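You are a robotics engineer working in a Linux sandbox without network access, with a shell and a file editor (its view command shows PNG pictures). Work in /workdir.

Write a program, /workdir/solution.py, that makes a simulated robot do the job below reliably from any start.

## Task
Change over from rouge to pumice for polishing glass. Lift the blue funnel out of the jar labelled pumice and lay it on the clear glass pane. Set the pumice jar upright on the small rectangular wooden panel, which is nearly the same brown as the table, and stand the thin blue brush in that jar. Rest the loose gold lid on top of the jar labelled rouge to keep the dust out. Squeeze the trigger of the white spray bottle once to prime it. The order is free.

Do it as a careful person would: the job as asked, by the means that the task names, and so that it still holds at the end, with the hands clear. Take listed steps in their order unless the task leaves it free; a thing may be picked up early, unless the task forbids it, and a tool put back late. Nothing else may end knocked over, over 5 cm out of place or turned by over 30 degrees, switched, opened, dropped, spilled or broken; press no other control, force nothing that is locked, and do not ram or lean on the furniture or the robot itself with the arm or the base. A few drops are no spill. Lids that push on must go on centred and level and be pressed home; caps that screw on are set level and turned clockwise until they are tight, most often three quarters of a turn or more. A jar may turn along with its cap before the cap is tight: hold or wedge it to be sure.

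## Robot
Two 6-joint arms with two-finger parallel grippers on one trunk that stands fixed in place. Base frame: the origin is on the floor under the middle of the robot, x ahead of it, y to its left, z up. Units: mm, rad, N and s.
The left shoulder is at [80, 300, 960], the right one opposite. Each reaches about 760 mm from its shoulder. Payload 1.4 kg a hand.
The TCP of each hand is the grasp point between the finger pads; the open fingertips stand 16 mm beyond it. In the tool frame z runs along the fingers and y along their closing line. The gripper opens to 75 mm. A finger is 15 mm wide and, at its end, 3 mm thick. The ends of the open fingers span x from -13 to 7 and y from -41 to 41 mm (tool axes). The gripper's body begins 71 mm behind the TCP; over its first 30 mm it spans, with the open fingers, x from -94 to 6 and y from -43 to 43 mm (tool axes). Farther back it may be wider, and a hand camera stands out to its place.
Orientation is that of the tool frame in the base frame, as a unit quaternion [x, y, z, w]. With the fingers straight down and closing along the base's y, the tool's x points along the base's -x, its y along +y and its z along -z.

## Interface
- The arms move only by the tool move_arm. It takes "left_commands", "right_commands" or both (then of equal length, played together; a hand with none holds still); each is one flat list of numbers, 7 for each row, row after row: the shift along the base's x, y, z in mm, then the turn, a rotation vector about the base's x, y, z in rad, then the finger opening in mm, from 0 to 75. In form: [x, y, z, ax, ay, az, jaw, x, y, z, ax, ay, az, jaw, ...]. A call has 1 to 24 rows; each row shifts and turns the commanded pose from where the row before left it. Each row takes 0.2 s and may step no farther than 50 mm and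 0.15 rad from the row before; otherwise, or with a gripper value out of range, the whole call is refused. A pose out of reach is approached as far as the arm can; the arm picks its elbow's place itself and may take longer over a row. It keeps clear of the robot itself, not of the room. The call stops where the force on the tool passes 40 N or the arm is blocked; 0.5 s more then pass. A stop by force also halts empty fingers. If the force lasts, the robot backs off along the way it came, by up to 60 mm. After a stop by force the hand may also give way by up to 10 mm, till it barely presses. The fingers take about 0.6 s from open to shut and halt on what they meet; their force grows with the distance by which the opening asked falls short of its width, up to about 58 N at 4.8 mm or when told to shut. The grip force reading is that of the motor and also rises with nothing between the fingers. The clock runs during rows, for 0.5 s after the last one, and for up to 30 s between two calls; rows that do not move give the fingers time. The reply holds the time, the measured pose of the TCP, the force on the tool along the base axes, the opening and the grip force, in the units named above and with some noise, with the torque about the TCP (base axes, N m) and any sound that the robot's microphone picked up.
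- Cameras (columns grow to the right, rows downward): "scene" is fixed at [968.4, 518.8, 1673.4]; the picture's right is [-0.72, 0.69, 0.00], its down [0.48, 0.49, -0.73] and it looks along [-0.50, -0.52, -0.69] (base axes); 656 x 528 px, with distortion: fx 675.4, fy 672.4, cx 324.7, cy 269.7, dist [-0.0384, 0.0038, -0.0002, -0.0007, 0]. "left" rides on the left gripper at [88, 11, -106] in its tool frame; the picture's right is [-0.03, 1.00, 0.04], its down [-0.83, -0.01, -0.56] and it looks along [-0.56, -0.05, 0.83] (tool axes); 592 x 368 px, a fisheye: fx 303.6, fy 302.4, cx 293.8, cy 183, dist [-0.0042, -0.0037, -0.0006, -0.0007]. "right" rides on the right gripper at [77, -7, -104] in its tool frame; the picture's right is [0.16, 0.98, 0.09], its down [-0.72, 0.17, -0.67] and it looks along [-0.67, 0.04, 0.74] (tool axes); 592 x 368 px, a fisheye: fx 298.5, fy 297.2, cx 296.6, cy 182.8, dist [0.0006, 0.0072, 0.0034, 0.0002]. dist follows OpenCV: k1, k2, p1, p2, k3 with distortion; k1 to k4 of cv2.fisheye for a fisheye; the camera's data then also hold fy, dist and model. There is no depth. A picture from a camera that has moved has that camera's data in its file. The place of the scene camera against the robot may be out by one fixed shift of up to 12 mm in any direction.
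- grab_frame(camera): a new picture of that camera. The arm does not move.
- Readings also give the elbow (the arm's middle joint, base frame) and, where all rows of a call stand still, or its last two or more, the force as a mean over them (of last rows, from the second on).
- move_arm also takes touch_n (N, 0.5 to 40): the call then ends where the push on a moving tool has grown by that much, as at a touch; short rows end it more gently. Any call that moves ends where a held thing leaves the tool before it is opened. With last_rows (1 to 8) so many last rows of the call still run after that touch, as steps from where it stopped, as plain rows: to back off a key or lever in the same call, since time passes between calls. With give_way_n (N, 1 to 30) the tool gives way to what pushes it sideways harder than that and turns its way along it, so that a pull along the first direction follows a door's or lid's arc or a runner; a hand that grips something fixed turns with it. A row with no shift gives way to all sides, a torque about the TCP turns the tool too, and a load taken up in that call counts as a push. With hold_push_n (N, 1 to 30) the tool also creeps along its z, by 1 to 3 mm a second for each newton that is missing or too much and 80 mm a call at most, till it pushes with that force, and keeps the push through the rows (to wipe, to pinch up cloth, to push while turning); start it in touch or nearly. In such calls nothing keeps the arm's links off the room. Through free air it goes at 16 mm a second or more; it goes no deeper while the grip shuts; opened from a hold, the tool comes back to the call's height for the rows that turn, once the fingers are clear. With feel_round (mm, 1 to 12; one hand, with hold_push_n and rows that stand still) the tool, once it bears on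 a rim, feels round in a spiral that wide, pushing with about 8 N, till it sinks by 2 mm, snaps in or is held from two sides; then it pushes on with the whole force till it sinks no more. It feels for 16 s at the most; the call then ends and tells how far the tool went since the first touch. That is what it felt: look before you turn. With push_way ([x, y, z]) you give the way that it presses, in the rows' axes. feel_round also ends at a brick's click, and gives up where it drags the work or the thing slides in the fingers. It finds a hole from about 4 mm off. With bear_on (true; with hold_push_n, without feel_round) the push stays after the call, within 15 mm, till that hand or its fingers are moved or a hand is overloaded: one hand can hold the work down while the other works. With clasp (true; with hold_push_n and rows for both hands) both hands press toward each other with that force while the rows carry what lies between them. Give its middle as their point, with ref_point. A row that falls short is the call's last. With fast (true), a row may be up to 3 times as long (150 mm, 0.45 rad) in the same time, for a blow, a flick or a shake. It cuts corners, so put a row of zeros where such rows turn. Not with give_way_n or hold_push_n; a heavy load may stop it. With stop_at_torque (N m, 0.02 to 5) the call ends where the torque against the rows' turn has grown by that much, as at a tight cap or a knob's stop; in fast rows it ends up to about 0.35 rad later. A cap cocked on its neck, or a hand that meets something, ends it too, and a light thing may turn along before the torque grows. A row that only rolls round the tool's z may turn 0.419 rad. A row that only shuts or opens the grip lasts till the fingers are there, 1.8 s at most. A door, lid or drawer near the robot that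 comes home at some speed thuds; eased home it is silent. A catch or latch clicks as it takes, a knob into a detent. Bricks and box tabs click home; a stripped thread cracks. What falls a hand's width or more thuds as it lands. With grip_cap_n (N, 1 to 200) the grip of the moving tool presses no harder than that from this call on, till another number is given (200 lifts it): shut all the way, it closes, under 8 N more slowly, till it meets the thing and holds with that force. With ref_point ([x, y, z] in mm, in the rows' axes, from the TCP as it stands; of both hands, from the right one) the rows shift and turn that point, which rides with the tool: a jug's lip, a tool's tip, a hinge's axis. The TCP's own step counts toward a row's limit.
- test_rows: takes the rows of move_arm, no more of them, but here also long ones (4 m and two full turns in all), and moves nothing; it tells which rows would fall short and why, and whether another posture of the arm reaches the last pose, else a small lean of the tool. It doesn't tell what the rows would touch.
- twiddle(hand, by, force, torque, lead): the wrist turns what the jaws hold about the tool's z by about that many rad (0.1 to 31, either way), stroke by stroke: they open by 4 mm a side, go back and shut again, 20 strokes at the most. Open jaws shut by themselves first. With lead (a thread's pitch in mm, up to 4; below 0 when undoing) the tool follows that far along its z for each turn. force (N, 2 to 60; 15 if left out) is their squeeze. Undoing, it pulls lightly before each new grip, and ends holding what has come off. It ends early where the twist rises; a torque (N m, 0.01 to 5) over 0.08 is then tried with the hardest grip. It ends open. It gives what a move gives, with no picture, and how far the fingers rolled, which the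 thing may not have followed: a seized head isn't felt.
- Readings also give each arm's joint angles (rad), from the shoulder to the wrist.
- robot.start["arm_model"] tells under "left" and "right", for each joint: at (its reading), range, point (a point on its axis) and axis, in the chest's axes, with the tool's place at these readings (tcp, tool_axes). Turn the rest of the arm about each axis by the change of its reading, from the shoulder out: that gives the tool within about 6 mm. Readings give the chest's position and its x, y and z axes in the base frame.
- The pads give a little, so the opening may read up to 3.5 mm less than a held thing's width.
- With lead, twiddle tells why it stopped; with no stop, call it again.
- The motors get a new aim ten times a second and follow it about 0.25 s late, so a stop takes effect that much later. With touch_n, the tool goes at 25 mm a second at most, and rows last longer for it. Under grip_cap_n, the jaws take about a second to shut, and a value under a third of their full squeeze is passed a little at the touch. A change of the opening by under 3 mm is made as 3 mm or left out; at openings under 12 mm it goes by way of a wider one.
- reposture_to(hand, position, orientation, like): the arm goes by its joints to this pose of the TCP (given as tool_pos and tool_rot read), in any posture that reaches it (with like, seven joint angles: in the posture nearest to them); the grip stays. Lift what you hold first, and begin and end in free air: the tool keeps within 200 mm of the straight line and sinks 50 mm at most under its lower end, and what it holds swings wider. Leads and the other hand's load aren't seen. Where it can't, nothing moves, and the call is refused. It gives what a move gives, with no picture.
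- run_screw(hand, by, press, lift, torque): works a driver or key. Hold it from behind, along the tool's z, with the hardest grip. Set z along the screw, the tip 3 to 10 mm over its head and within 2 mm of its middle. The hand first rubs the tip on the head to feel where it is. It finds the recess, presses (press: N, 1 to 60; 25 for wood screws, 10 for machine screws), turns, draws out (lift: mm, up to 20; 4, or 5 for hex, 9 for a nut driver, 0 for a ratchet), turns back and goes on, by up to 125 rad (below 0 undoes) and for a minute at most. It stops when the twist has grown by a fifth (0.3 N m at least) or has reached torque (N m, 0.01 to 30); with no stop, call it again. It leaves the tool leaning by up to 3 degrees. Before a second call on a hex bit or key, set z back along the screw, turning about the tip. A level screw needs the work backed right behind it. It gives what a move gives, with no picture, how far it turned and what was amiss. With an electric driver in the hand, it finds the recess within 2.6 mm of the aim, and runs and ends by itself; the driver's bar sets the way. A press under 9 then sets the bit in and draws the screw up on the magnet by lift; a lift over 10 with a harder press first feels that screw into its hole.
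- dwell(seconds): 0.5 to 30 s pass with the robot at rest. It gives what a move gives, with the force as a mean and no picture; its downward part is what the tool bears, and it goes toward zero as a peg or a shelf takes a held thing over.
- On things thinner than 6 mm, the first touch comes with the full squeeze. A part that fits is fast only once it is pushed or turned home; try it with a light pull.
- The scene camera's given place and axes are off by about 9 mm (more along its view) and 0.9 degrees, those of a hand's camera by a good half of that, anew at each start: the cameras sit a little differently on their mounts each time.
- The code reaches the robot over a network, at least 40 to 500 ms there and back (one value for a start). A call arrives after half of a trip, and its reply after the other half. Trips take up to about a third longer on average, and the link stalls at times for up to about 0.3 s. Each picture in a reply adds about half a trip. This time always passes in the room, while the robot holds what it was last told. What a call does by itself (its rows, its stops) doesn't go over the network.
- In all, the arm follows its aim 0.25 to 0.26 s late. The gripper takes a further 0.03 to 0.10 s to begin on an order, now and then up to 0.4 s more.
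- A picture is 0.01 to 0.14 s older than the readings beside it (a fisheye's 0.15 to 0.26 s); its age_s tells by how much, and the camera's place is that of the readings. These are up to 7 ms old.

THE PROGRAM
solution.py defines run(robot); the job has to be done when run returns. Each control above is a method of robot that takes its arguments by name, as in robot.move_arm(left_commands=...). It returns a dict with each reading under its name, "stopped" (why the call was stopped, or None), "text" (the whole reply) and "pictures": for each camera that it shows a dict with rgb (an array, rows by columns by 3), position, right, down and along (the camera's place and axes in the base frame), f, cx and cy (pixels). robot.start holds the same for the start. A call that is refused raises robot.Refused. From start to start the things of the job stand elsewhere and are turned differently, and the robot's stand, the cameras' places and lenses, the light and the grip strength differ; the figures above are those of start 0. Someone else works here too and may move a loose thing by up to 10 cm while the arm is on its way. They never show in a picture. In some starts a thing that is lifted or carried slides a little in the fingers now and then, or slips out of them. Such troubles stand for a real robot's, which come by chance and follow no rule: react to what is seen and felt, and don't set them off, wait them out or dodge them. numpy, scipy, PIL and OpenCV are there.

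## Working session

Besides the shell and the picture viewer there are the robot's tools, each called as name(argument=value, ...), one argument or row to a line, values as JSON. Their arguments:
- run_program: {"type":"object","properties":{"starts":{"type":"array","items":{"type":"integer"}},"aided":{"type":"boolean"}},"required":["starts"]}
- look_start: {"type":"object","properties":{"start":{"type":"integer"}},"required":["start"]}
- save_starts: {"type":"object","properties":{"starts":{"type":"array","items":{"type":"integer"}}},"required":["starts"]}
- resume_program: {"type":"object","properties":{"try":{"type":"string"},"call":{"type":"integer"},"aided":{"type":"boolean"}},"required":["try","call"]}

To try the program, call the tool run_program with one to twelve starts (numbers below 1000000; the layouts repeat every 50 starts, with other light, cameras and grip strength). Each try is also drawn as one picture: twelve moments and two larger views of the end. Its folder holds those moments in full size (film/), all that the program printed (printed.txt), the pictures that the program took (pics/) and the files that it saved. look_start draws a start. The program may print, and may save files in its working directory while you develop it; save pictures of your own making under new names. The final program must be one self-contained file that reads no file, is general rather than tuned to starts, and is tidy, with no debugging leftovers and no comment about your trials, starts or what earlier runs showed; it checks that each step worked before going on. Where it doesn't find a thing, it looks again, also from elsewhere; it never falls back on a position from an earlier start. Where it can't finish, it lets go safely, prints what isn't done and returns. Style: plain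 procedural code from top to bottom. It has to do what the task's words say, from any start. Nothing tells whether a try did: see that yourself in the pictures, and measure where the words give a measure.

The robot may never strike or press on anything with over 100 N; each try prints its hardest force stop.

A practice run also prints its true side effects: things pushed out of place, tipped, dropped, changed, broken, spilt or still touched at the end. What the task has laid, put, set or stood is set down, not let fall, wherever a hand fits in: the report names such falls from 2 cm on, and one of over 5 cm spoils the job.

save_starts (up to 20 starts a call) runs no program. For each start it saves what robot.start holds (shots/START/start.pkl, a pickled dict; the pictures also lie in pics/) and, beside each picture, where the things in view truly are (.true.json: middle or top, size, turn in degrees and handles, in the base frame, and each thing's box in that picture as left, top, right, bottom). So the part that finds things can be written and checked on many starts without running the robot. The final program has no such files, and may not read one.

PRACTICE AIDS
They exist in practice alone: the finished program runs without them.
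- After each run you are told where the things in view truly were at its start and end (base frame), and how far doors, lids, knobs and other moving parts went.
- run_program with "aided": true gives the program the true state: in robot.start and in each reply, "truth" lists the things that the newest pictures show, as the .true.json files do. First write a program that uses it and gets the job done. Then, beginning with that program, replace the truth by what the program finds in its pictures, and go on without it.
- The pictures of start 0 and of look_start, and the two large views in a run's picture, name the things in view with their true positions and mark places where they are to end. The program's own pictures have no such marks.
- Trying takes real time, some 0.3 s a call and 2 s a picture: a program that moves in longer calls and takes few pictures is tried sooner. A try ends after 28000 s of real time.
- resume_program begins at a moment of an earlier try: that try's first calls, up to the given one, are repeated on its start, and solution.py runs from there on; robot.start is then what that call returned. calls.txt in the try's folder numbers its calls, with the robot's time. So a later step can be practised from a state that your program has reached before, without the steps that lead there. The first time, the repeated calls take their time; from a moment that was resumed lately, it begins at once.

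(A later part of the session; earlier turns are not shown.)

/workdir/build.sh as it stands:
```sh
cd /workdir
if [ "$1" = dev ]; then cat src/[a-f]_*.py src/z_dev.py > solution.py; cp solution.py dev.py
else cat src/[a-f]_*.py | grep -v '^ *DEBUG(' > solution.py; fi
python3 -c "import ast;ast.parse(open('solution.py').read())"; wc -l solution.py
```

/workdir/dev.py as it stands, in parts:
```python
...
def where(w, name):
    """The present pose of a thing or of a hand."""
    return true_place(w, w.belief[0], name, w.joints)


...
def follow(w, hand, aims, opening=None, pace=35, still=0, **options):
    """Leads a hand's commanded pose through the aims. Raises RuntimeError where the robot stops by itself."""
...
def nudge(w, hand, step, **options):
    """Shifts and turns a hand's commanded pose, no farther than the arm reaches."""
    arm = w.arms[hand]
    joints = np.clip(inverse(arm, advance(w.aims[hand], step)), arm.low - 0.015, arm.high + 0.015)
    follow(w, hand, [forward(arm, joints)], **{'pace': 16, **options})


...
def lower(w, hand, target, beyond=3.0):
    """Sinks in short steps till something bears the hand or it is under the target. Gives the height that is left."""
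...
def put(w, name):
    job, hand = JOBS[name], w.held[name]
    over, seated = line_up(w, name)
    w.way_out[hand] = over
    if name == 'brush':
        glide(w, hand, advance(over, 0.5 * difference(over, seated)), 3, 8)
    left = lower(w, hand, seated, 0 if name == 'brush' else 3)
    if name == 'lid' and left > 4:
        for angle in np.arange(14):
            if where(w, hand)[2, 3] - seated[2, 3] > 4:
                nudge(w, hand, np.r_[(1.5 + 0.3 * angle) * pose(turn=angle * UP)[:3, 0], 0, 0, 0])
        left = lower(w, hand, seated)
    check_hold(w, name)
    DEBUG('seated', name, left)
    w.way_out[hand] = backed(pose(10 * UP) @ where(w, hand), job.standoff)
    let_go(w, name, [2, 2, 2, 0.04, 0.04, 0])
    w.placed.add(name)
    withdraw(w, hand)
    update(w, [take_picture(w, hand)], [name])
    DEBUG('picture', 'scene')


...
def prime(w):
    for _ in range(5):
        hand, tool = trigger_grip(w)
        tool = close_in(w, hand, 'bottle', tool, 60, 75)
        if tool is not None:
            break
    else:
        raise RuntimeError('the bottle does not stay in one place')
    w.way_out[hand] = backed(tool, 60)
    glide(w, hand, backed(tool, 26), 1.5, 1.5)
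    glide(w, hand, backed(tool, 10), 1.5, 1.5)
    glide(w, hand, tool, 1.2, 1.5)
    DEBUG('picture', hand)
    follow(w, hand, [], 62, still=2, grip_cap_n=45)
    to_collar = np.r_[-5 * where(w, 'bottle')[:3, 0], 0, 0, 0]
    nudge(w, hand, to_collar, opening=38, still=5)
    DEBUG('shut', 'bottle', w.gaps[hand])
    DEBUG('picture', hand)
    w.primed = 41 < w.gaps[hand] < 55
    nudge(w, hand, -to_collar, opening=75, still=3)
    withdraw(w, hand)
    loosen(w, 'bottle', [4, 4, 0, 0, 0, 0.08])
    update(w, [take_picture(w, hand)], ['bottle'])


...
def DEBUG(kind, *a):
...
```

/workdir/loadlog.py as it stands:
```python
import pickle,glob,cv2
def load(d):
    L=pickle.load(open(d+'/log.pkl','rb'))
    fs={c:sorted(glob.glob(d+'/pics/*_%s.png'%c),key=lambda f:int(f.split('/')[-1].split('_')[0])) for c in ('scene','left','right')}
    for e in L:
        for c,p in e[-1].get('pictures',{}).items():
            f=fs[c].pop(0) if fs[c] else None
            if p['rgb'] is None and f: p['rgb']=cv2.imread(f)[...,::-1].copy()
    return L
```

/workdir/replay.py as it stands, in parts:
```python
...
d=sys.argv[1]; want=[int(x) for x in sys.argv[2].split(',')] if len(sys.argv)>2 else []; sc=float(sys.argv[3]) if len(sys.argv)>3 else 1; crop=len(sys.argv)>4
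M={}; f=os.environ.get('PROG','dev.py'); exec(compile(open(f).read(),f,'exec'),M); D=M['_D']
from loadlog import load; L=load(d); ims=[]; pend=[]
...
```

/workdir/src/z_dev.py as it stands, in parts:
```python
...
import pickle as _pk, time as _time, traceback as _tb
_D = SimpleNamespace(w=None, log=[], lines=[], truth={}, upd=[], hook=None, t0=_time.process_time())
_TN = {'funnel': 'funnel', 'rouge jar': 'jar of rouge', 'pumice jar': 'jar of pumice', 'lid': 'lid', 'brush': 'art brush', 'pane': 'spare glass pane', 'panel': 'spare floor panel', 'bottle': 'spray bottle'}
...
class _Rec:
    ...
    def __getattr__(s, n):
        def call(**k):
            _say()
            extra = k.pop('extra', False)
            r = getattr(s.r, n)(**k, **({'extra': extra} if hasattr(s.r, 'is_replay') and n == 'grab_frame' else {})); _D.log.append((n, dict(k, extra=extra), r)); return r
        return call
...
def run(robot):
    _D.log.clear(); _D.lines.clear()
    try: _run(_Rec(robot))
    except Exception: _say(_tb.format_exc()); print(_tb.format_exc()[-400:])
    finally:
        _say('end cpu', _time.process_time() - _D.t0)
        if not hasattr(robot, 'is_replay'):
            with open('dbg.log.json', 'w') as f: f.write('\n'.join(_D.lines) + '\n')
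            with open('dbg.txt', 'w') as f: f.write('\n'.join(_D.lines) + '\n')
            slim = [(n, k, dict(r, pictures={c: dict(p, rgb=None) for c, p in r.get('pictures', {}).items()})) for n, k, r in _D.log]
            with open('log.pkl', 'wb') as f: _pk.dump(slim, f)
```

run_program(
  starts=[0,1,3,5,6,54],
)

```text
start 0: the program ran to its end; ended at 311 s after 185 calls; force stops 0; side effects: none; picture: runs/008_start0/film.png
truly, at the start (base frame, mm): spray bottle trigger middle [627.0, -275.0, 1105.0], turned to -0.0 degrees (shut 0.0, open 20.0); funnel middle [572.0, -18.0, 968.0], turned -88.0 degrees; spare glass pane middle [734.0, 19.0, 882.0], turned 15.0 degrees; jar of pumice middle [572.0, -8.0, 919.0], turned -88.0 degrees; spare floor panel middle [584.0, 260.0, 885.0], turned 17.0 degrees; art brush middle [421.0, 260.0, 885.0], turned 80.0 degrees; lid middle [471.0, -293.0, 887.0], turned -120.0 degrees; jar of rouge middle [519.0, -156.0, 919.0], turned -66.0 degrees; open tin of wax middle [474.0, 549.0, 890.0], turned -88.0 degrees; spares drawer middle [567.0, 402.0, 741.0], slid to 0.0 (shut 0.0, open 330.0); spray bottle middle [611.0, -308.0, 1015.0], turned -116.0 degrees; cloth drawer middle [584.0, -138.0, 741.0], slid to 0.0 (shut 0.0, open 330.0); rubber stamp middle [659.0, -434.0, 919.0], turned -56.0 degrees; brass title plate middle [687.0, 476.0, 882.0], turned -91.0 degrees
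truly, at the end (base frame, mm): spray bottle trigger middle [622.0, -274.0, 1105.0], turned to -0.0 degrees (shut 0.0, open 20.0); funnel middle [737.0, 6.0, 947.0], turned -74.0 degrees; spare glass pane middle [734.0, 19.0, 882.0], turned 15.0 degrees; jar of pumice middle [585.0, 262.0, 929.0], turned -61.0 degrees; spare floor panel middle [584.0, 260.0, 885.0], turned 17.0 degrees; art brush middle [610.0, 262.0, 995.0], turned 179.0 degrees; lid middle [515.0, -153.0, 960.0], turned -104.0 degrees; jar of rouge middle [519.0, -156.0, 919.0], turned -66.0 degrees; open tin of wax middle [474.0, 549.0, 890.0], turned -88.0 degrees; spray bottle middle [608.0, -308.0, 1015.0], turned -112.0 degrees
truly, parts that move: spray bottle trigger turns from 0 (shut) to 20 (open) degrees: -0 at the start, -0 to 3.1 on the way, -0 at the end; spares drawer slides from 0 (shut) to 330 (open) mm: 0 at the start, 0 to 0 on the way, 0 at the end; cloth drawer slides from 0 (shut) to 330 (open) mm: 0 at the start, 0 to 0 on the way, 0 at the end; zero button slides from 0 (shut) to 4 (open) mm: -0 at the start, -0 to -0 on the way, -0 at the end; stop button slides from 0 (shut) to 4 (open) mm: -0 at the start, -0 to -0 on the way, -0 at the end; start button slides from 0 (shut) to 4 (open) mm: -0 at the start, -0 to -0 on the way, -0 at the end; speed dial turns from 0 (shut) to 90 (open) degrees: 0 at the start, 0 to 0 on the way, 0 at the end; mains switch turns from 0 (shut) to 48 (open) degrees: 48 at the start, 48 to 48 on the way, 48 at the end
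the right arm stopped: stopped in row 2 (right hand): the held thing left the tool; the commanded pose is now the measured one

start 1: the program ran to its end; ended at 285 s after 197 calls; force stops 0; side effects: none; picture: runs/008_start1/film.png
truly, at the start (base frame, mm): spray bottle trigger middle [547.0, -173.0, 1102.0], turned to -0.0 degrees (shut 0.0, open 20.0); funnel middle [544.0, 49.0, 966.0], turned -96.0 degrees; spare glass pane middle [698.0, 145.0, 880.0], turned -9.0 degrees; jar of pumice middle [545.0, 59.0, 916.0], turned -96.0 degrees; spare floor panel middle [521.0, 193.0, 882.0], turned -81.0 degrees; art brush middle [420.0, 175.0, 882.0], turned -104.0 degrees; lid middle [402.0, -210.0, 885.0], turned -78.0 degrees; jar of rouge middle [463.0, -90.0, 916.0], turned -126.0 degrees; spares drawer middle [599.0, 466.0, 738.0], slid to 0.0 (shut 0.0, open 330.0); open tin of wax middle [528.0, 625.0, 887.0], turned -96.0 degrees; spray bottle middle [566.0, -205.0, 1012.0], turned -59.0 degrees; rubber stamp middle [616.0, -311.0, 916.0], turned -117.0 degrees
truly, at the end (base frame, mm): spray bottle trigger middle [542.0, -180.0, 1102.0], turned to -0.0 degrees (shut 0.0, open 20.0); funnel middle [701.0, 134.0, 945.0], turned -84.0 degrees; spare glass pane middle [698.0, 145.0, 880.0], turned -9.0 degrees; jar of pumice middle [524.0, 195.0, 926.0], turned -84.0 degrees; spare floor panel middle [521.0, 193.0, 882.0], turned -81.0 degrees; art brush middle [548.0, 190.0, 993.0], turned 176.0 degrees; lid middle [463.0, -90.0, 954.0], turned -65.0 degrees; jar of rouge middle [463.0, -90.0, 916.0], turned -126.0 degrees; spray bottle middle [565.0, -208.0, 1012.0], turned -51.0 degrees; rubber stamp middle [616.0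, -311.0, 916.0], turned -117.0 degrees
truly, parts that move: spray bottle trigger turns from 0 (shut) to 20 (open) degrees: -0 at the start, -0 to 20 on the way, -0 at the end; spares drawer slides from 0 (shut) to 330 (open) mm: 0 at the start, 0 to 0 on the way, 0 at the end; cloth drawer slides from 0 (shut) to 330 (open) mm: 0 at the start, 0 to 0 on the way, 0 at the end; model lamp switch turns from 0 (shut) to 48 (open) degrees: 48 at the start, 48 to 48 on the way, 48 at the end; zero button slides from 0 (shut) to 4 (open) mm: -0 at the start, -0 to -0 on the way, -0 at the end; speed dial turns from 0 (shut) to 90 (open) degrees: 0 at the start, 0 to 0 on the way, 0 at the end; stop button slides from 0 (shut) to 4 (open) mm: -0 at the start, -0 to -0 on the way, -0 at the end; start button slides from 0 (shut) to 4 (open) mm: -0 at the start, -0 to -0 on the way, -0 at the end

start 3: the program ran to its end; ended at 341 s after 149 calls; force stops 0; side effects: funnel is still touched; picture: runs/008_start3/film.png
truly, at the start (base frame, mm): spray bottle trigger middle [526.0, 16.0, 1113.0], turned to -0.0 degrees (shut 0.0, open 20.0); funnel middle [605.0, 251.0, 976.0], turned -95.0 degrees; spare glass pane middle [830.0, 272.0, 890.0], turned -103.0 degrees; jar of pumice middle [606.0, 261.0, 927.0], turned -95.0 degrees; spare floor panel middle [675.0, 513.0, 893.0], turned -59.0 degrees; art brush middle [588.0, 417.0, 893.0], turned 171.0 degrees; lid middle [450.0, -6.0, 895.0], turned -55.0 degrees; jar of rouge middle [462.0, 172.0, 927.0], turned -117.0 degrees; rubber stamp middle [616.0, -137.0, 927.0], turned -47.0 degrees; cloth drawer middle [603.0, 131.0, 749.0], slid to 0.0 (shut 0.0, open 330.0); spray bottle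 middle [538.0, -19.0, 1023.0], turned -71.0 degrees
truly, at the end (base frame, mm): spray bottle trigger middle [524.0, 14.0, 1113.0], turned to -0.0 degrees (shut 0.0, open 20.0); funnel middle [817.0, 259.0, 993.0], turned -93.0 degrees; spare glass pane middle [830.0, 272.0, 890.0], turned -103.0 degrees; spare floor panel middle [675.0, 513.0, 893.0], turned -59.0 degrees; art brush middle [588.0, 417.0, 893.0], turned 171.0 degrees; lid middle [566.0, 150.0, 895.0], turned -160.0 degrees; jar of rouge middle [462.0, 172.0, 927.0], turned -117.0 degrees; mains switch middle [882.0, 92.0, 962.0], turned to 48.0 degrees (shut 0.0, open 48.0); brass tally middle [983.0, 249.0, 893.0], turned -140.0 degrees; tally tray middle [999.0, 234.0, 894.0], turned -133.0 degrees; brass tally middle [1010.0, 278.0, 893.0], turned 176.0 degrees; lid of the wax tin middle [968.0, 395.0, 892.0], turned -63.0 degrees; drill clutch switch middle [963.0, 85.0, 962.0], turned to -0.0 degrees (shut 0.0, open 48.0); start button middle [869.0, 28.0, 948.0], slid to -0.0 (shut 0.0, open 4.0); brass tally middle [1041.0, 249.0, 893.0], turned -133.0 degrees; sponge middle [741.0, 36.0, 904.0]
truly, parts that move: spray bottle trigger turns from 0 (shut) to 20 (open) degrees: -0 at the start, -0 to 3 on the way, -0 at the end; cloth drawer slides from 0 (shut) to 330 (open) mm: 0 at the start, 0 to 0 on the way, 0 at the end; speed dial turns from 0 (shut) to 90 (open) degrees: 0 at the start, 0 to 0 on the way, 0 at the end; mains switch turns from 0 (shut) to 48 (open) degrees: 48 at the start, 48 to 48 on the way, 48 at the end; zero button slides from 0 (shut) to 4 (open) mm: -0 at the start, -0 to -0 on the way, -0 at the end; model lamp switch turns from 0 (shut) to 48 (open) degrees: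 48 at the start, 48 to 48 on the way, 48 at the end; start button slides from 0 (shut) to 4 (open) mm: -0 at the start, -0 to -0 on the way, -0 at the end; stop button slides from 0 (shut) to 4 (open) mm: -0 at the start, -0 to -0 on the way, -0 at the end
the left arm stopped: stopped in row 2 (left hand): the held thing left the tool; the commanded pose is now the measured one
the pane is not found

start 5: the program ran to its end; ended at 273 s after 179 calls; force stops 0; side effects: none; picture: runs/008_start5/film.png
truly, at the start (base frame, mm): spray bottle trigger middle [552.0, -160.0, 1104.0], turned to -0.0 degrees (shut 0.0, open 20.0); funnel middle [505.0, 41.0, 967.0], turned -86.0 degrees; spare glass pane middle [703.0, 137.0, 881.0], turned 117.0 degrees; jar of pumice middle [505.0, 51.0, 918.0], turned -86.0 degrees; spare floor panel middle [512.0, 323.0, 884.0], turned 90.0 degrees; art brush middle [387.0, 251.0, 884.0], turned 70.0 degrees; lid middle [408.0, -251.0, 886.0], turned -67.0 degrees; jar of rouge middle [403.0, -114.0, 918.0], turned -26.0 degrees; open tin of wax middle [386.0, 604.0, 889.0], turned -86.0 degrees; spray bottle middle [568.0, -193.0, 1014.0], turned -64.0 degrees; rubber stamp middle [627.0, -382.0, 918.0], turned -135.0 degrees; cloth drawer middle [522.0, -78.0, 740.0], slid to 0.0 (shut 0.0, open 330.0); spares drawer middle [484.0, 460.0, 740.0], slid to 0.0 (shut 0.0, open 330.0); brass title plate middle [601.0, 539.0, 881.0], turned -89.0 degrees; sponge middle [708.0, -160.0, 895.0]; index card middle [725.0, -395.0, 880.0], turned -86.0 degrees
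truly, at the end (base frame, mm): spray bottle trigger middle [551.0, -161.0, 1104.0], turned to -0.0 degrees (shut 0.0, open 20.0); funnel middle [707.0, 124.0, 946.0], turned -71.0 degrees; spare glass pane middle [703.0, 137.0, 881.0], turned 117.0 degrees; jar of pumice middle [515.0, 324.0, 928.0], turned -53.0 degrees; spare floor panel middle [512.0, 323.0, 884.0], turned 90.0 degrees; art brush middle [539.0, 324.0, 995.0], turned 179.0 degrees; lid middle [400.0, -115.0, 956.0], turned -47.0 degrees; jar of rouge middle [400.0, -115.0, 918.0], turned -26.0 degrees; open tin of wax middle [386.0, 604.0, 889.0], turned -86.0 degrees; spray bottle middle [567.0, -193.0, 1014.0], turned -63.0 degrees; rubber stamp middle [627.0, -382.0, 918.0], turned -135.0 degrees; brass title plate middle [601.0, 539.0, 881.0], turned -89.0 degrees
truly, parts that move: spray bottle trigger turns from 0 (shut) to 20 (open) degrees: -0 at the start, -0 to 2.5 on the way, -0 at the end; cloth drawer slides from 0 (shut) to 330 (open) mm: 0 at the start, 0 to 0 on the way, 0 at the end; spares drawer slides from 0 (shut) to 330 (open) mm: 0 at the start, 0 to 0 on the way, 0 at the end; model lamp switch turns from 0 (shut) to 48 (open) degrees: 48 at the start, 48 to 48 on the way, 48 at the end; zero button slides from 0 (shut) to 4 (open) mm: -0 at the start, -0 to -0 on the way, -0 at the end; speed dial turns from 0 (shut) to 90 (open) degrees: 0 at the start, 0 to 0 on the way, 0 at the end; stop button slides from 0 (shut) to 4 (open) mm: -0 at the start, -0 to -0 on the way, -0 at the end; start button slides from 0 (shut) to 4 (open) mm: -0 at the start, -0 to -0 on the way, -0 at the end
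the right arm stopped: stopped in row 2 (right hand): the held thing left the tool; the commanded pose is now the measured one

start 6: the program ran to its end; ended at 384 s after 217 calls; force stops 0; side effects: none; picture: runs/008_start6/film.png
truly, at the start (base frame, mm): spray bottle trigger middle [658.0, -291.0, 1108.0], turned to -0.0 degrees (shut 0.0, open 20.0); funnel middle [591.0, -4.0, 971.0], turned -94.0 degrees; spare glass pane middle [744.0, -45.0, 885.0], turned -178.0 degrees; jar of pumice middle [592.0, 6.0, 921.0], turned -94.0 degrees; spare floor panel middle [644.0, 185.0, 887.0], turned -166.0 degrees; art brush middle [506.0, 77.0, 887.0], turned 73.0 degrees; lid middle [441.0, -270.0, 890.0], turned -115.0 degrees; jar of rouge middle [579.0, -148.0, 921.0], turned 50.0 degrees; spares drawer middle [629.0, 414.0, 744.0], slid to 0.0 (shut 0.0, open 330.0); open tin of wax middle [553.0, 570.0, 892.0], turned -94.0 degrees; spray bottle middle [629.0, -314.0, 1017.0], turned -142.0 degrees; rubber stamp middle [641.0, -424.0, 921.0], turned -106.0 degrees; cloth drawer middle [590.0, -125.0, 744.0], slid to 0.0 (shut 0.0, open 330.0); brass title plate middle [756.0, 475.0, 885.0], turned -97.0 degrees; paint brush middle [810.0, 270.0, 891.0], turned -96.0 degrees
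truly, at the end (base frame, mm): 
truly, parts that move: spray bottle trigger turns from 0 (shut) to 20 (open) degrees: -0 at the start, -0 to -0 on the way, -0 at the end; spares drawer slides from 0 (shut) to 330 (open) mm: 0 at the start, 0 to 0 on the way, 0 at the end; cloth drawer slides from 0 (shut) to 330 (open) mm: 0 at the start, 0 to 0 on the way, 0 at the end; zero button slides from 0 (shut) to 4 (open) mm: -0 at the start, -0 to -0 on the way, -0 at the end; model lamp switch turns from 0 (shut) to 48 (open) degrees: 48 at the start, 48 to 48 on the way, 48 at the end; stop button slides from 0 (shut) to 4 (open) mm: -0 at the start, -0 to -0 on the way, -0 at the end; speed dial turns from 0 (shut) to 90 (open) degrees: 0 at the start, 0 to 0 on the way, 0 at the end; start button slides from 0 (shut) to 4 (open) mm: -0 at the start, -0 to -0 on the way, -0 at the end
the right arm stopped: stopped in row 2 (right hand): the held thing left the tool; the commanded pose is now the measured one

start 54: the program ran to its end; ended at 290 s after 189 calls; force stops 0; side effects: none; picture: runs/008_start54/film.png
truly, at the start (base frame, mm): spray bottle trigger middle [636.0, -224.0, 1114.0], turned to -0.0 degrees (shut 0.0, open 20.0); funnel middle [598.0, 61.0, 977.0], turned -92.0 degrees; spare glass pane middle [794.0, 70.0, 891.0], turned -148.0 degrees; jar of pumice middle [599.0, 71.0, 928.0], turned -92.0 degrees; spare floor panel middle [719.0, 251.0, 894.0], turned 103.0 degrees; art brush middle [503.0, 171.0, 894.0], turned 3.0 degrees; lid middle [457.0, -206.0, 896.0], turned -129.0 degrees; jar of rouge middle [461.0, -91.0, 928.0], turned -116.0 degrees; spray bottle middle [608.0, -247.0, 1024.0], turned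 -141.0 degrees; spares drawer middle [624.0, 480.0, 750.0], slid to 0.0 (shut 0.0, open 330.0); cloth drawer middle [601.0, -59.0, 750.0], slid to 0.0 (shut 0.0, open 330.0); open tin of wax middle [543.0, 634.0, 899.0], turned -92.0 degrees
truly, at the end (base frame, mm): spray bottle trigger middle [629.0, -218.0, 1114.0], turned to -0.0 degrees (shut 0.0, open 20.0); funnel middle [795.0, 57.0, 956.0], turned -88.0 degrees; spare glass pane middle [794.0, 70.0, 891.0], turned -148.0 degrees; jar of pumice middle [717.0, 251.0, 938.0], turned -76.0 degrees; spare floor panel middle [719.0, 251.0, 894.0], turned 103.0 degrees; art brush middle [743.0, 250.0, 1005.0], turned -1.0 degrees; lid middle [460.0, -91.0, 966.0], turned -117.0 degrees; jar of rouge middle [460.0, -91.0, 928.0], turned -116.0 degrees; spray bottle middle [604.0, -245.0, 1024.0], turned -133.0 degrees
truly, parts that move: spray bottle trigger turns from 0 (shut) to 20 (open) degrees: -0 at the start, -0 to 20 on the way, -0 at the end; spares drawer slides from 0 (shut) to 330 (open) mm: 0 at the start, 0 to 0 on the way, 0 at the end; cloth drawer slides from 0 (shut) to 330 (open) mm: 0 at the start, 0 to 0 on the way, 0 at the end; model lamp switch turns from 0 (shut) to 48 (open) degrees: 48 at the start, 48 to 48 on the way, 48 at the end; zero button slides from 0 (shut) to 4 (open) mm: -0 at the start, -0 to -0 on the way, -0 at the end; stop button slides from 0 (shut) to 4 (open) mm: -0 at the start, -0 to -0 on the way, -0 at the end; speed dial turns from 0 (shut) to 90 (open) degrees: 0 at the start, 0 to 0 on the way, 0 at the end; start button slides from 0 (shut) to 4 (open) mm: -0 at the start, -0 to -0 on the way, -0 at the end
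```

```bash
cd /workdir; ls runs/008_start0; cat runs/008_start0/dbg.txt; for s in 1 3 5 6 54; do echo "== $s"; grep -n -i -A2 -B1 "bottle" runs/008_start$s/dbg.txt | cut -c1-220 | head -24; done
```

```text
calls.txt
film
film.png
pics
printed.txt
solution.py
== 1
== 3
== 5
== 6
== 54cat: runs/008_start0/dbg.txt: No such file or directory
grep: runs/008_start1/dbg.txt: No such file or directory
grep: runs/008_start3/dbg.txt: No such file or directory
grep: runs/008_start5/dbg.txt: No such file or directory
grep: runs/008_start6/dbg.txt: No such file or directory
grep: runs/008_start54/dbg.txt: No such file or directory
```

```bash
cd /workdir; sed -i "s/hasattr(s.r, 'is_replay')/_D.replay/; s/hasattr(robot, 'is_replay')/_D.replay/; s/hook=None,/hook=None, replay=False,/" src/z_dev.py; sed -i "s/D=M\['_D'\]/D=M['_D']; D.replay=True/" replay.py; cat mont.py; for s in 0 1 6 54; do ls runs/008_start$s/pics/*.png | xargs -n1 basename | sed 's/.png//' | tr '\n' ' '; echo; done; grep -n -i stop runs/008_start6/calls.txt
```

```text
import sys,cv2,numpy as np
def mont(fs,out,cols=2,sc=1.0):
    ims=[cv2.imread(f) if isinstance(f,str) else f for f in fs]
    ims=[cv2.resize(i,None,fx=sc,fy=sc,interpolation=cv2.INTER_CUBIC if sc>1 else cv2.INTER_AREA) for i in ims]
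    h=max(i.shape[0] for i in ims);w=max(i.shape[1] for i in ims)
    rows=(len(ims)+cols-1)//cols
    M=np.zeros((rows*h,cols*w,3),np.uint8)
    for k,i in enumerate(ims):
        if isinstance(fs[k],str): cv2.putText(i,fs[k][-34:],(3,12),0,0.4,(0,255,255),1)
        M[k//cols*h:k//cols*h+i.shape[0],k%cols*w:k%cols*w+i.shape[1]]=i
    cv2.imwrite(out,M)
if __name__=='__main__':
    mont(sys.argv[4:],sys.argv[1],int(sys.argv[2]),float(sys.argv[3]))
000_left 000_right 000_scene 004_left 007_left 010_right 012_right 015_left 020_right 023_scene 026_right 028_right 042_right 046_right 050_right 052_right 088_right 089_scene 093_right 096_right 100_right 111_left 114_left 122_left 123_scene 138_left 139_scene 141_left 144_left 154_left 157_left 171_left 172_scene 174_left 177_left 191_left 192_scene 193_scene 194_right 208_left 209_scene 212_scene 
000_left 000_right 000_scene 004_left 007_left 009_right 012_right 015_left 020_right 023_scene 026_right 028_right 041_right 044_right 078_right 079_scene 083_right 086_right 092_right 096_right 099_right 106_left 111_left 119_left 120_scene 127_left 128_scene 142_left 143_scene 145_left 148_left 155_left 158_left 173_left 174_scene 176_left 179_left 196_left 197_scene 198_scene 199_right 202_left 203_scene 204_scene 205_right 217_left 218_scene 221_scene 
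000_left 000_right 000_scene 005_left 007_left 010_right 012_right 015_left 020_right 023_scene 026_right 028_right 049_right 052_right 063_right 071_right 108_right 109_scene 112_right 117_right 134_right 142_right 145_right 153_right 154_scene 170_right 171_scene 177_left 179_left 187_left 190_left 206_left 207_scene 209_left 212_left 226_left 227_scene 228_scene 229_right 242_left 243_scene 246_scene 
000_left 000_right 000_scene 004_left 007_left 009_right 012_right 015_left 020_right 023_scene 026_right 028_right 040_right 045_right 070_right 071_scene 075_right 077_right 094_right 097_right 100_right 107_left 110_left 120_left 121_scene 134_left 135_scene 137_left 140_left 147_left 148_scene 150_left 164_left 165_scene 167_left 171_left 190_left 191_scene 192_scene 193_right 196_left 197_scene 198_scene 199_right 210_left 211_scene 214_scene 
```

View /workdir/runs/008_start6/film.png

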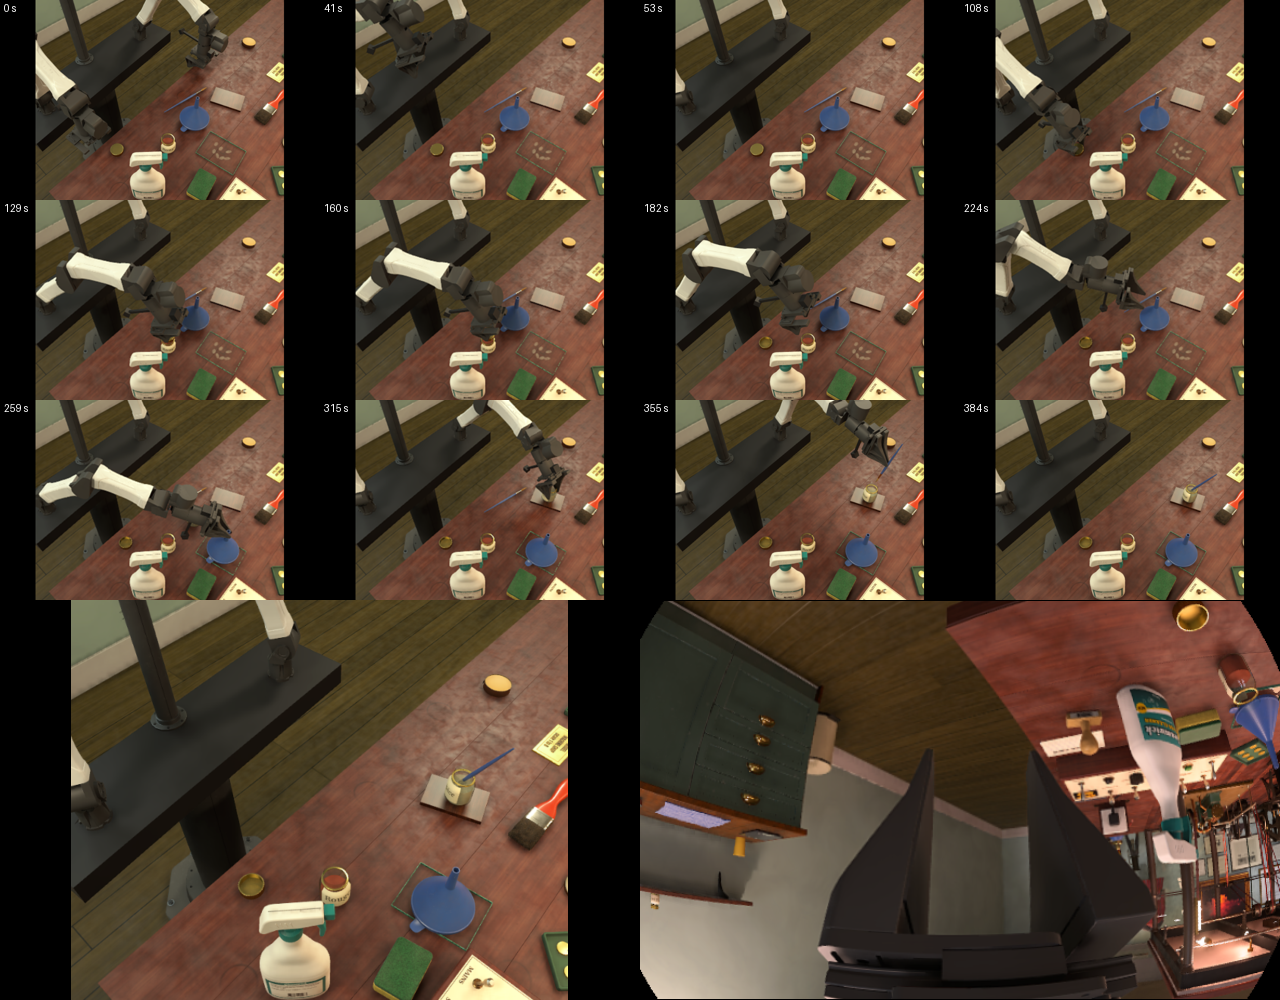

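```bash
cd /workdir; python3 - <<'E'
s=open('src/f_job.py').read()
s=s.replace("""    follow(w, hand, [], 62, still=2, grip_cap_n=45)
    to_collar = np.r_[-5 * where(w, 'bottle')[:3, 0], 0, 0, 0]
    nudge(w, hand, to_collar, opening=38, still=5)
""","""    follow(w, hand, [], 0, still=6, grip_cap_n=45)
""").replace("""    nudge(w, hand, -to_collar, opening=75, still=3)
""","""    follow(w, hand, [], 75, still=4)
    DEBUG('picture', hand)
""").replace("""    left = lower(w, hand, seated, 0 if name == 'brush' else 3)
""","""    DEBUG('picture', hand)
    left = lower(w, hand, seated, 0 if name == 'brush' else 3)
    DEBUG('picture', hand)
""").replace("""    DEBUG('seated', name, left)
""","""    DEBUG('seated', name, left)
    DEBUG('picture', hand)
""")
open('src/f_job.py','w').write(s)
E
bash build.sh dev; cp dev.py dev009.py
```

```text
1232 solution.py
```

run_program(
  starts=[3,6,0,1],
  aided=true,
)

```text
start 3: the program ran to its end; ended at 323 s after 130 calls; force stops 0; side effects: funnel is still touched; picture: runs/009_start3/film.png
truly, at the start (base frame, mm): spray bottle trigger middle [526.0, 16.0, 1113.0], turned to -0.0 degrees (shut 0.0, open 20.0); funnel middle [605.0, 251.0, 976.0], turned -95.0 degrees; spare glass pane middle [830.0, 272.0, 890.0], turned -103.0 degrees; jar of pumice middle [606.0, 261.0, 927.0], turned -95.0 degrees; spare floor panel middle [675.0, 513.0, 893.0], turned -59.0 degrees; art brush middle [588.0, 417.0, 893.0], turned 171.0 degrees; lid middle [450.0, -6.0, 895.0], turned -55.0 degrees; jar of rouge middle [462.0, 172.0, 927.0], turned -117.0 degrees; rubber stamp middle [616.0, -137.0, 927.0], turned -47.0 degrees; cloth drawer middle [603.0, 131.0, 749.0], slid to 0.0 (shut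 0.0, open 330.0); spray bottle middle [538.0, -19.0, 1023.0], turned -71.0 degrees
truly, at the end (base frame, mm): spray bottle trigger middle [524.0, 13.0, 1113.0], turned to -0.0 degrees (shut 0.0, open 20.0); funnel middle [816.0, 259.0, 993.0], turned -93.0 degrees; spare glass pane middle [830.0, 272.0, 890.0], turned -103.0 degrees; spare floor panel middle [675.0, 513.0, 893.0], turned -59.0 degrees; art brush middle [588.0, 417.0, 893.0], turned 171.0 degrees; lid middle [460.0, 173.0, 965.0], turned -45.0 degrees; jar of rouge middle [460.0, 173.0, 927.0], turned -117.0 degrees; mains switch middle [882.0, 92.0, 962.0], turned to 48.0 degrees (shut 0.0, open 48.0); brass tally middle [983.0, 249.0, 893.0], turned -140.0 degrees; tally tray middle [999.0, 234.0, 894.0], turned -133.0 degrees; brass tally middle [1010.0, 278.0, 893.0], turned 176.0 degrees; lid of the wax tin middle [968.0, 395.0, 892.0], turned -63.0 degrees; drill clutch switch middle [963.0, 85.0, 962.0], turned to -0.0 degrees (shut 0.0, open 48.0); start button middle [869.0, 28.0, 948.0], slid to -0.0 (shut 0.0, open 4.0); brass tally middle [1041.0, 249.0, 893.0], turned -133.0 degrees; sponge middle [741.0, 36.0, 904.0]
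truly, parts that move: spray bottle trigger turns from 0 (shut) to 20 (open) degrees: -0 at the start, -0 to 20 on the way, -0 at the end; cloth drawer slides from 0 (shut) to 330 (open) mm: 0 at the start, 0 to 0 on the way, 0 at the end; speed dial turns from 0 (shut) to 90 (open) degrees: 0 at the start, 0 to 0 on the way, 0 at the end; mains switch turns from 0 (shut) to 48 (open) degrees: 48 at the start, 48 to 48 on the way, 48 at the end; zero button slides from 0 (shut) to 4 (open) mm: -0 at the start, -0 to -0 on the way, -0 at the end; model lamp switch turns from 0 (shut) to 48 (open) degrees: 48 at the start, 48 to 48 on the way, 48 at the end; start button slides from 0 (shut) to 4 (open) mm: -0 at the start, -0 to -0 on the way, -0 at the end; stop button slides from 0 (shut) to 4 (open) mm: -0 at the start, -0 to -0 on the way, -0 at the end
the pane is not found

start 6: the program ran to its end; ended at 134 s after 49 calls; force stops 0; side effects: rouge jar/cap is still touched; picture: runs/009_start6/film.png
truly, at the start (base frame, mm): spray bottle trigger middle [658.0, -291.0, 1108.0], turned to -0.0 degrees (shut 0.0, open 20.0); funnel middle [591.0, -4.0, 971.0], turned -94.0 degrees; spare glass pane middle [744.0, -45.0, 885.0], turned -178.0 degrees; jar of pumice middle [592.0, 6.0, 921.0], turned -94.0 degrees; spare floor panel middle [644.0, 185.0, 887.0], turned -166.0 degrees; art brush middle [506.0, 77.0, 887.0], turned 73.0 degrees; lid middle [441.0, -270.0, 890.0], turned -115.0 degrees; jar of rouge middle [579.0, -148.0, 921.0], turned 50.0 degrees; spares drawer middle [629.0, 414.0, 744.0], slid to 0.0 (shut 0.0, open 330.0); open tin of wax middle [553.0, 570.0, 892.0], turned -94.0 degrees; spray bottle middle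 [629.0, -314.0, 1017.0], turned -142.0 degrees; rubber stamp middle [641.0, -424.0, 921.0], turned -106.0 degrees; cloth drawer middle [590.0, -125.0, 744.0], slid to 0.0 (shut 0.0, open 330.0); brass title plate middle [756.0, 475.0, 885.0], turned -97.0 degrees; paint brush middle [810.0, 270.0, 891.0], turned -96.0 degrees
truly, at the end (base frame, mm): spray bottle trigger middle [658.0, -291.0, 1108.0], turned to -0.0 degrees (shut 0.0, open 20.0); funnel middle [591.0, -4.0, 971.0], turned -94.0 degrees; spare glass pane middle [744.0, -45.0, 885.0], turned -178.0 degrees; spare floor panel middle [644.0, 185.0, 887.0], turned -166.0 degrees; art brush middle [506.0, 77.0, 887.0], turned 73.0 degrees; lid middle [583.0, -152.0, 976.0], turned -104.0 degrees; jar of rouge middle [579.0, -148.0, 921.0], turned 50.0 degrees; spray bottle middle [629.0, -314.0, 1017.0], turned -142.0 degrees; sponge middle [756.0, -198.0, 899.0]; cloth drawer middle [590.0, -125.0, 744.0], slid to 0.0 (shut 0.0, open 330.0); rubber stamp middle [641.0, -424.0, 921.0], turned -106.0 degrees; start button middle [858.0, -223.0, 942.0], slid to -0.0 (shut 0.0, open 4.0); mains switch middle [871.0, -160.0, 957.0], turned to 48.0 degrees (shut 0.0, open 48.0); stop button middle [854.0, -287.0, 942.0], slid to -0.0 (shut 0.0, open 4.0); speed dial middle [853.0, -351.0, 947.0], turned to 0.0 degrees (shut 0.0, open 90.0); drill clutch switch middle [951.0, -166.0, 957.0], turned to -0.0 degrees (shut 0.0, open 48.0)
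truly, parts that move: spray bottle trigger turns from 0 (shut) to 20 (open) degrees: -0 at the start, -0 to -0 on the way, -0 at the end; spares drawer slides from 0 (shut) to 330 (open) mm: 0 at the start, 0 to 0 on the way, 0 at the end; cloth drawer slides from 0 (shut) to 330 (open) mm: 0 at the start, 0 to 0 on the way, 0 at the end; zero button slides from 0 (shut) to 4 (open) mm: -0 at the start, -0 to -0 on the way, -0 at the end; model lamp switch turns from 0 (shut) to 48 (open) degrees: 48 at the start, 48 to 48 on the way, 48 at the end; speed dial turns from 0 (shut) to 90 (open) degrees: 0 at the start, 0 to 0 on the way, 0 at the end; stop button slides from 0 (shut) to 4 (open) mm: -0 at the start, -0 to -0 on the way, -0 at the end; start button slides from 0 (shut) to 4 (open) mm: -0 at the start, -0 to -0 on the way, -0 at the end
the right hand does not reach the rouge jar

start 0: the program ran to its end; ended at 306 s after 185 calls; force stops 0; side effects: none; picture: runs/009_start0/film.png
truly, at the start (base frame, mm): spray bottle trigger middle [627.0, -275.0, 1105.0], turned to -0.0 degrees (shut 0.0, open 20.0); funnel middle [572.0, -18.0, 968.0], turned -88.0 degrees; spare glass pane middle [734.0, 19.0, 882.0], turned 15.0 degrees; jar of pumice middle [572.0, -8.0, 919.0], turned -88.0 degrees; spare floor panel middle [584.0, 260.0, 885.0], turned 17.0 degrees; art brush middle [421.0, 260.0, 885.0], turned 80.0 degrees; lid middle [471.0, -293.0, 887.0], turned -120.0 degrees; jar of rouge middle [519.0, -156.0, 919.0], turned -66.0 degrees; open tin of wax middle [474.0, 549.0, 890.0], turned -88.0 degrees; spares drawer middle [567.0, 402.0, 741.0], slid to 0.0 (shut 0.0, open 330.0); spray bottle middle [611.0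, -308.0, 1015.0], turned -116.0 degrees; cloth drawer middle [584.0, -138.0, 741.0], slid to 0.0 (shut 0.0, open 330.0); rubber stamp middle [659.0, -434.0, 919.0], turned -56.0 degrees; brass title plate middle [687.0, 476.0, 882.0], turned -91.0 degrees
truly, at the end (base frame, mm): spray bottle trigger middle [618.0, -275.0, 1105.0], turned to -0.0 degrees (shut 0.0, open 20.0); funnel middle [736.0, 6.0, 947.0], turned -80.0 degrees; spare glass pane middle [734.0, 19.0, 882.0], turned 15.0 degrees; jar of pumice middle [585.0, 263.0, 929.0], turned -62.0 degrees; spare floor panel middle [584.0, 260.0, 885.0], turned 17.0 degrees; art brush middle [610.0, 264.0, 995.0], turned -180.0 degrees; lid middle [514.0, -157.0, 957.0], turned -104.0 degrees; jar of rouge middle [514.0, -157.0, 919.0], turned -66.0 degrees; open tin of wax middle [474.0, 549.0, 890.0], turned -88.0 degrees; spray bottle middle [607.0, -309.0, 1015.0], turned -109.0 degrees
truly, parts that move: spray bottle trigger turns from 0 (shut) to 20 (open) degrees: -0 at the start, -0 to 20 on the way, -0 at the end; spares drawer slides from 0 (shut) to 330 (open) mm: 0 at the start, 0 to 0 on the way, 0 at the end; cloth drawer slides from 0 (shut) to 330 (open) mm: 0 at the start, 0 to 0 on the way, 0 at the end; zero button slides from 0 (shut) to 4 (open) mm: -0 at the start, -0 to -0 on the way, -0 at the end; stop button slides from 0 (shut) to 4 (open) mm: -0 at the start, -0 to -0 on the way, -0 at the end; start button slides from 0 (shut) to 4 (open) mm: -0 at the start, -0 to -0 on the way, -0 at the end; speed dial turns from 0 (shut) to 90 (open) degrees: 0 at the start, 0 to 0 on the way, 0 at the end; mains switch turns from 0 (shut) to 48 (open) degrees: 48 at the start, 48 to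 48 on the way, 48 at the end

start 1: the program ran to its end; ended at 280 s after 192 calls; force stops 0; side effects: none; picture: runs/009_start1/film.png
truly, at the start (base frame, mm): spray bottle trigger middle [547.0, -173.0, 1102.0], turned to -0.0 degrees (shut 0.0, open 20.0); funnel middle [544.0, 49.0, 966.0], turned -96.0 degrees; spare glass pane middle [698.0, 145.0, 880.0], turned -9.0 degrees; jar of pumice middle [545.0, 59.0, 916.0], turned -96.0 degrees; spare floor panel middle [521.0, 193.0, 882.0], turned -81.0 degrees; art brush middle [420.0, 175.0, 882.0], turned -104.0 degrees; lid middle [402.0, -210.0, 885.0], turned -78.0 degrees; jar of rouge middle [463.0, -90.0, 916.0], turned -126.0 degrees; spares drawer middle [599.0, 466.0, 738.0], slid to 0.0 (shut 0.0, open 330.0); open tin of wax middle [528.0, 625.0, 887.0], turned -96.0 degrees; spray bottle middle [566.0, -205.0, 1012.0], turned -59.0 degrees; rubber stamp middle [616.0, -311.0, 916.0], turned -117.0 degrees
truly, at the end (base frame, mm): spray bottle trigger middle [545.0, -176.0, 1102.0], turned to -0.0 degrees (shut 0.0, open 20.0); funnel middle [703.0, 133.0, 945.0], turned -84.0 degrees; spare glass pane middle [698.0, 145.0, 880.0], turned -9.0 degrees; jar of pumice middle [527.0, 192.0, 926.0], turned -84.0 degrees; spare floor panel middle [521.0, 193.0, 882.0], turned -81.0 degrees; art brush middle [552.0, 189.0, 993.0], turned 176.0 degrees; lid middle [462.0, -88.0, 954.0], turned -66.0 degrees; jar of rouge middle [462.0, -88.0, 916.0], turned -126.0 degrees; spray bottle middle [566.0, -206.0, 1012.0], turned -56.0 degrees; rubber stamp middle [616.0, -311.0, 916.0], turned -117.0 degrees
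truly, parts that move: spray bottle trigger turns from 0 (shut) to 20 (open) degrees: -0 at the start, -0 to 20 on the way, -0 at the end; spares drawer slides from 0 (shut) to 330 (open) mm: 0 at the start, 0 to 0 on the way, 0 at the end; cloth drawer slides from 0 (shut) to 330 (open) mm: 0 at the start, 0 to 0 on the way, 0 at the end; model lamp switch turns from 0 (shut) to 48 (open) degrees: 48 at the start, 48 to 48 on the way, 48 at the end; zero button slides from 0 (shut) to 4 (open) mm: -0 at the start, -0 to -0 on the way, -0 at the end; speed dial turns from 0 (shut) to 90 (open) degrees: 0 at the start, 0 to 0 on the way, 0 at the end; stop button slides from 0 (shut) to 4 (open) mm: -0 at the start, -0 to -0 on the way, -0 at the end; start button slides from 0 (shut) to 4 (open) mm: -0 at the start, -0 to -0 on the way, -0 at the end
```

```bash
cd /workdir; cat runs/009_start0/dbg.txt | cut -c1-200; echo; cat runs/009_start6/dbg.txt | cut -c1-200; echo; cat runs/009_start3/dbg.txt | cut -c1-200
```

```text
 17 found rouge jar 1.95 [516.7 -156.0 -0.02]
 17 found lid 2.67 [468.1 -293.1 0.07]
 17 found brush 2.71 [419.1 261.3 4.6]
 17 found pane 1.02 [734.2 19.6 -0.04]
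 17 found panel 1.99 [583.8 261.2 -0.23]
 17 grip lid 0.00 right [0.02 0.43 1.4 0.98 -0.02 0.03]
      saw LID 0.45 [469.6 -292.2 0.13]
      saw LID 0.45 [469.9 -292.4 0.14]
 29 lower [10.5 10.9 9.7 5.8 4.1 2.2 -0.07]
 30 shut lid 46.60
 32 line up lid [48.1 136.3 44.0 0.00 0.00 0.29]
      saw funnel -0.18 MOVED 0.47 [563.8 -2.3 901.8], LID 0.32 [3.3 -0.03 16.5], ROUGE JAR -0.18 [509.9 -152.4 0.02] MOVED 0.45
 34 line up lid [-9.0 5.4 -13.1 -0.00 0.01 0.02]
      saw funnel -0.13 MOVED 0.25 [569.6 -5.3 900.9], LID 0.31 [3.3 -0.03 16.5], ROUGE JAR 0.01 [514.3 -155.0 0.01] MOVED 0.32
 39 line up lid [4.3 -2.9 -1.5 -0.00 0.01 -0.01]
      saw LID 0.31 [3.4 -0.03 16.4], ROUGE JAR 0.31 [513.9 -155.7 0.01]
 42 line up lid [-0.27 -0.81 -0.50 0.00 -0.00 0.00]
 56 lower [12.3 9.5 8.9 4.8 1.5 0.01 -0.34 -0.59 -0.72]
 57 seated lid -0.72
      saw LID 0.42 [513.2 -155.8 68.6]
 62 grip bottle 0.00 right [0.20 0.36 1.5 -0.30 -0.68 0.03]
      saw BOTTLE 0.16 [610.5 -311.1 -0.01]
      saw BOTTLE 0.16 [611.2 -311.5 -0.03]
 73 shut bottle 52.80
      saw BOTTLE 0.20 [608.0 -311.3 -0.04]
 79 grip funnel 0.15 left [-0.55 0.45 1.5 -0.25 0.03 0.01]
      saw FUNNEL 0.18 [570.7 -6.1 24.5]
      saw FUNNEL 0.17 [571.0 -5.3 24.4]
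 89 shut funnel 16.00
 91 line up funnel [162.4 24.4 -68.7 0.01 -0.00 0.15]
      saw FUNNEL 0.14 [104.2 0.38 23.4], PANE 0.00 [734.7 20.2 -0.07]
      saw FUNNEL 0.26 [102.0 0.24 24.0], PANE 0.27 [734.5 20.1 -0.07]
 95 line up funnel [0.19 1.5 -21.2 0.01 0.02 0.00]
102 lower [11.1 4.2 2.5 2.8 2.3]
103 seated funnel 2.32
      saw FUNNEL 0.25 [735.8 19.2 5.8]
109 grip pumice jar 0.14 left [-0.55 0.73 1.0 0.56 0.03 0.00]
      saw PUMICE JAR 0.30 [575.8 -10.6 0.02]
      saw PUMICE JAR 0.32 [575.7 -10.8 0.01]
116 shut pumice jar 54.60
119 line up pumice jar [5.0 274.2 -10.1 0.00 -0.01 0.47]
      saw PUMICE JAR 0.18 [36.4 -2.2 28.2], PANEL 0.24 [582.7 263.0 -0.04]
121 line up pumice jar [7.9 1.2 7.6 0.01 -0.05 -0.00]
      saw PUMICE JAR 0.21 [36.5 -2.2 27.8], PANEL 0.20 [582.6 263.2 -0.03]
123 line up pumice jar [1.6 1.5 0.16 -0.01 0.01 0.00]
136 lower [14.0 12.7 11.0 8.3 5.8 2.5 1.3 -0.84 -0.93 -0.92 -1.1]
137 seated pumice jar -1.12
      saw PUMICE JAR 0.33 [589.3 262.6 7.9]
142 grip brush 0.00 left [-0.24 0.40 1.4 1.3 0.03 1.5]
      saw BRUSH -0.20 [461.6 184.5 4.7] MOVED 0.24
144 grip brush 0.00 left [-0.40 0.62 1.1 1.4 0.03 1.5]
      saw BRUSH 0.44 [462.4 186.1 4.7]
      saw BRUSH 0.43 [462.6 186.4 4.7]
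156 lower [10.9 7.6 6.3 4.2 0.99 0.39 0.30 0.19]
157 shut brush 7.00
159 line up brush [142.3 74.1 150.0 -1.3 -0.90 1.5]
      saw BRUSH 0.17 [-1.4 0.20 11.3], PUMICE JAR 0.00 [587.9 263.0 8.6]
      saw rouge jar -0.07, BRUSH 0.33 [-1.7 0.15 10.7], PUMICE JAR 0.20 [587.2 263.7 8.9]
      saw BRUSH 0.34 [-2.0 0.09 10.7]
165 line up brush [0.75 0.71 -16.0 -0.03 -0.01 0.01]
175 lower [10.7 8.1 5.8 3.1 2.2 2.2 1.9]
176 seated brush 1.93
      saw BRUSH -0.03 [596.0 263.0 125.9]
185 end cpu 110.34

 17 found rouge jar 1.35 [578.8 -148.9 -0.07]
 17 found lid 2.66 [441.8 -269.3 0.01]
 17 found brush 2.52 [506.7 79.7 4.5]
 17 found pane 1.31 [745.8 -43.9 -0.03]
 17 found panel 2.14 [644.3 186.7 -0.04]
 17 grip lid 0.12 right [0.07 0.18 1.8 0.68 0.02 -0.03]
      saw LID 0.34 [443.2 -268.4 0.17]
      saw LID 0.39 [443.7 -268.0 0.21]
 30 lower [10.3 7.6 7.5 6.2 4.1 1.8]
 31 shut lid 46.60
 33 line up lid [136.8 119.6 43.8 -0.00 -0.00 0.21]
      saw brush -0.14 MOVED 0.28 [502.6 82.3 884.2], funnel -0.07, LID 0.28 [6.0 -0.23 16.7], ROUGE JAR 0.38 [578.0 -146.0 -0.08]
 36 line up lid [-0.62 4.8 -15.9 0.01 0.01 -0.00]
      saw brush -0.15 MOVED 0.32 [506.6 77.3 884.3], LID 0.31 [5.3 -0.14 17.5], ROUGE JAR 0.22 [578.9 -148.6 -0.01] MOVED 0.42
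 39 line up lid [0.68 -2.9 -1.2 -0.01 0.03 -0.01]
      saw brush -0.15, funnel -0.20 MOVED 0.30 [586.9 10.6 907.8], LID 0.31 [5.8 -0.20 16.4], ROUGE JAR -0.08 [575.5 -143.6 0.10] MOVED 0.30
 49 trouble the right hand does not reach the rouge jar
 49 end cpu 101.57

 17 found rouge jar 1.68 [460.5 176.8 -0.02]
 17 found lid 2.86 [450.3 -0.88 0.08]
 17 found brush 2.00 [585.8 425.5 4.7]
 17 found pane 0 [0.00 0.00 0.00]
 17 found panel 1.40 [671.4 523.3 -0.04]
 38 found pane 1.98 [829.6 281.1 0.06]
 38 grip lid 0.27 left [-0.70 0.45 1.5 0.56 0.15 -0.22]
      saw LID 0.37 [449.6 0.08 0.13]
      saw LID 0.30 [450.2 0.96 0.13]
 53 lower [13.9 12.7 12.7 11.9 8.0 6.2 3.6 2.9 0.38]
 54 shut lid 46.20
 56 line up lid [8.9 176.6 44.0 -0.00 0.00 0.16]
      saw LID 0.24 [5.7 0.28 16.3], ROUGE JAR 0.29 [459.0 178.8 -0.12]
 58 line up lid [0.72 1.9 -7.9 0.00 -0.00 -0.00]
      saw LID 0.26 [5.7 0.24 16.2], ROUGE JAR 0.24 [458.6 179.1 -0.14]
 60 line up lid [0.17 0.16 0.11 0.00 0.00 0.00]
 71 lower [14.3 12.9 10.0 8.9 6.7 4.2 1.7 0.36 0.16 0.37]
 72 seated lid 0.37
      saw LID 0.42 [459.8 179.2 68.9]
 78 grip bottle 0.00 left [-0.86 0.54 1.2 -0.28 1.2 0.02]
      saw BOTTLE 0.15 [539.4 -15.1 0.04]
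      saw BOTTLE 0.16 [539.8 -14.5 0.01]
 89 shut bottle 52.50
      saw BOTTLE 0.14 [538.9 -17.8 0.01]
 95 grip funnel 1.46 left [-0.07 0.28 1.7 -0.27 0.00 -0.04]
      saw FUNNEL 0.14 [604.2 268.1 25.2]
      saw FUNNEL 0.17 [604.6 268.2 25.2]
103 shut funnel 15.80
105 line up funnel [207.5 13.3 -62.3 0.00 -0.13 0.04]
      saw FUNNEL 0.12 [104.1 -0.82 23.5], PANE 0.00 [828.7 280.9 0.14]
      saw FUNNEL 0.15 [103.7 -0.87 22.9], PANE -0.03 [828.9 280.9 0.15]
112 found pane 0 [828.9 280.9 0.15]
117 found pane 0 [828.9 280.9 0.15]
130 found pane 0 [828.9 280.9 0.15]
130 trouble the pane is not found
130 end cpu 166.73
```

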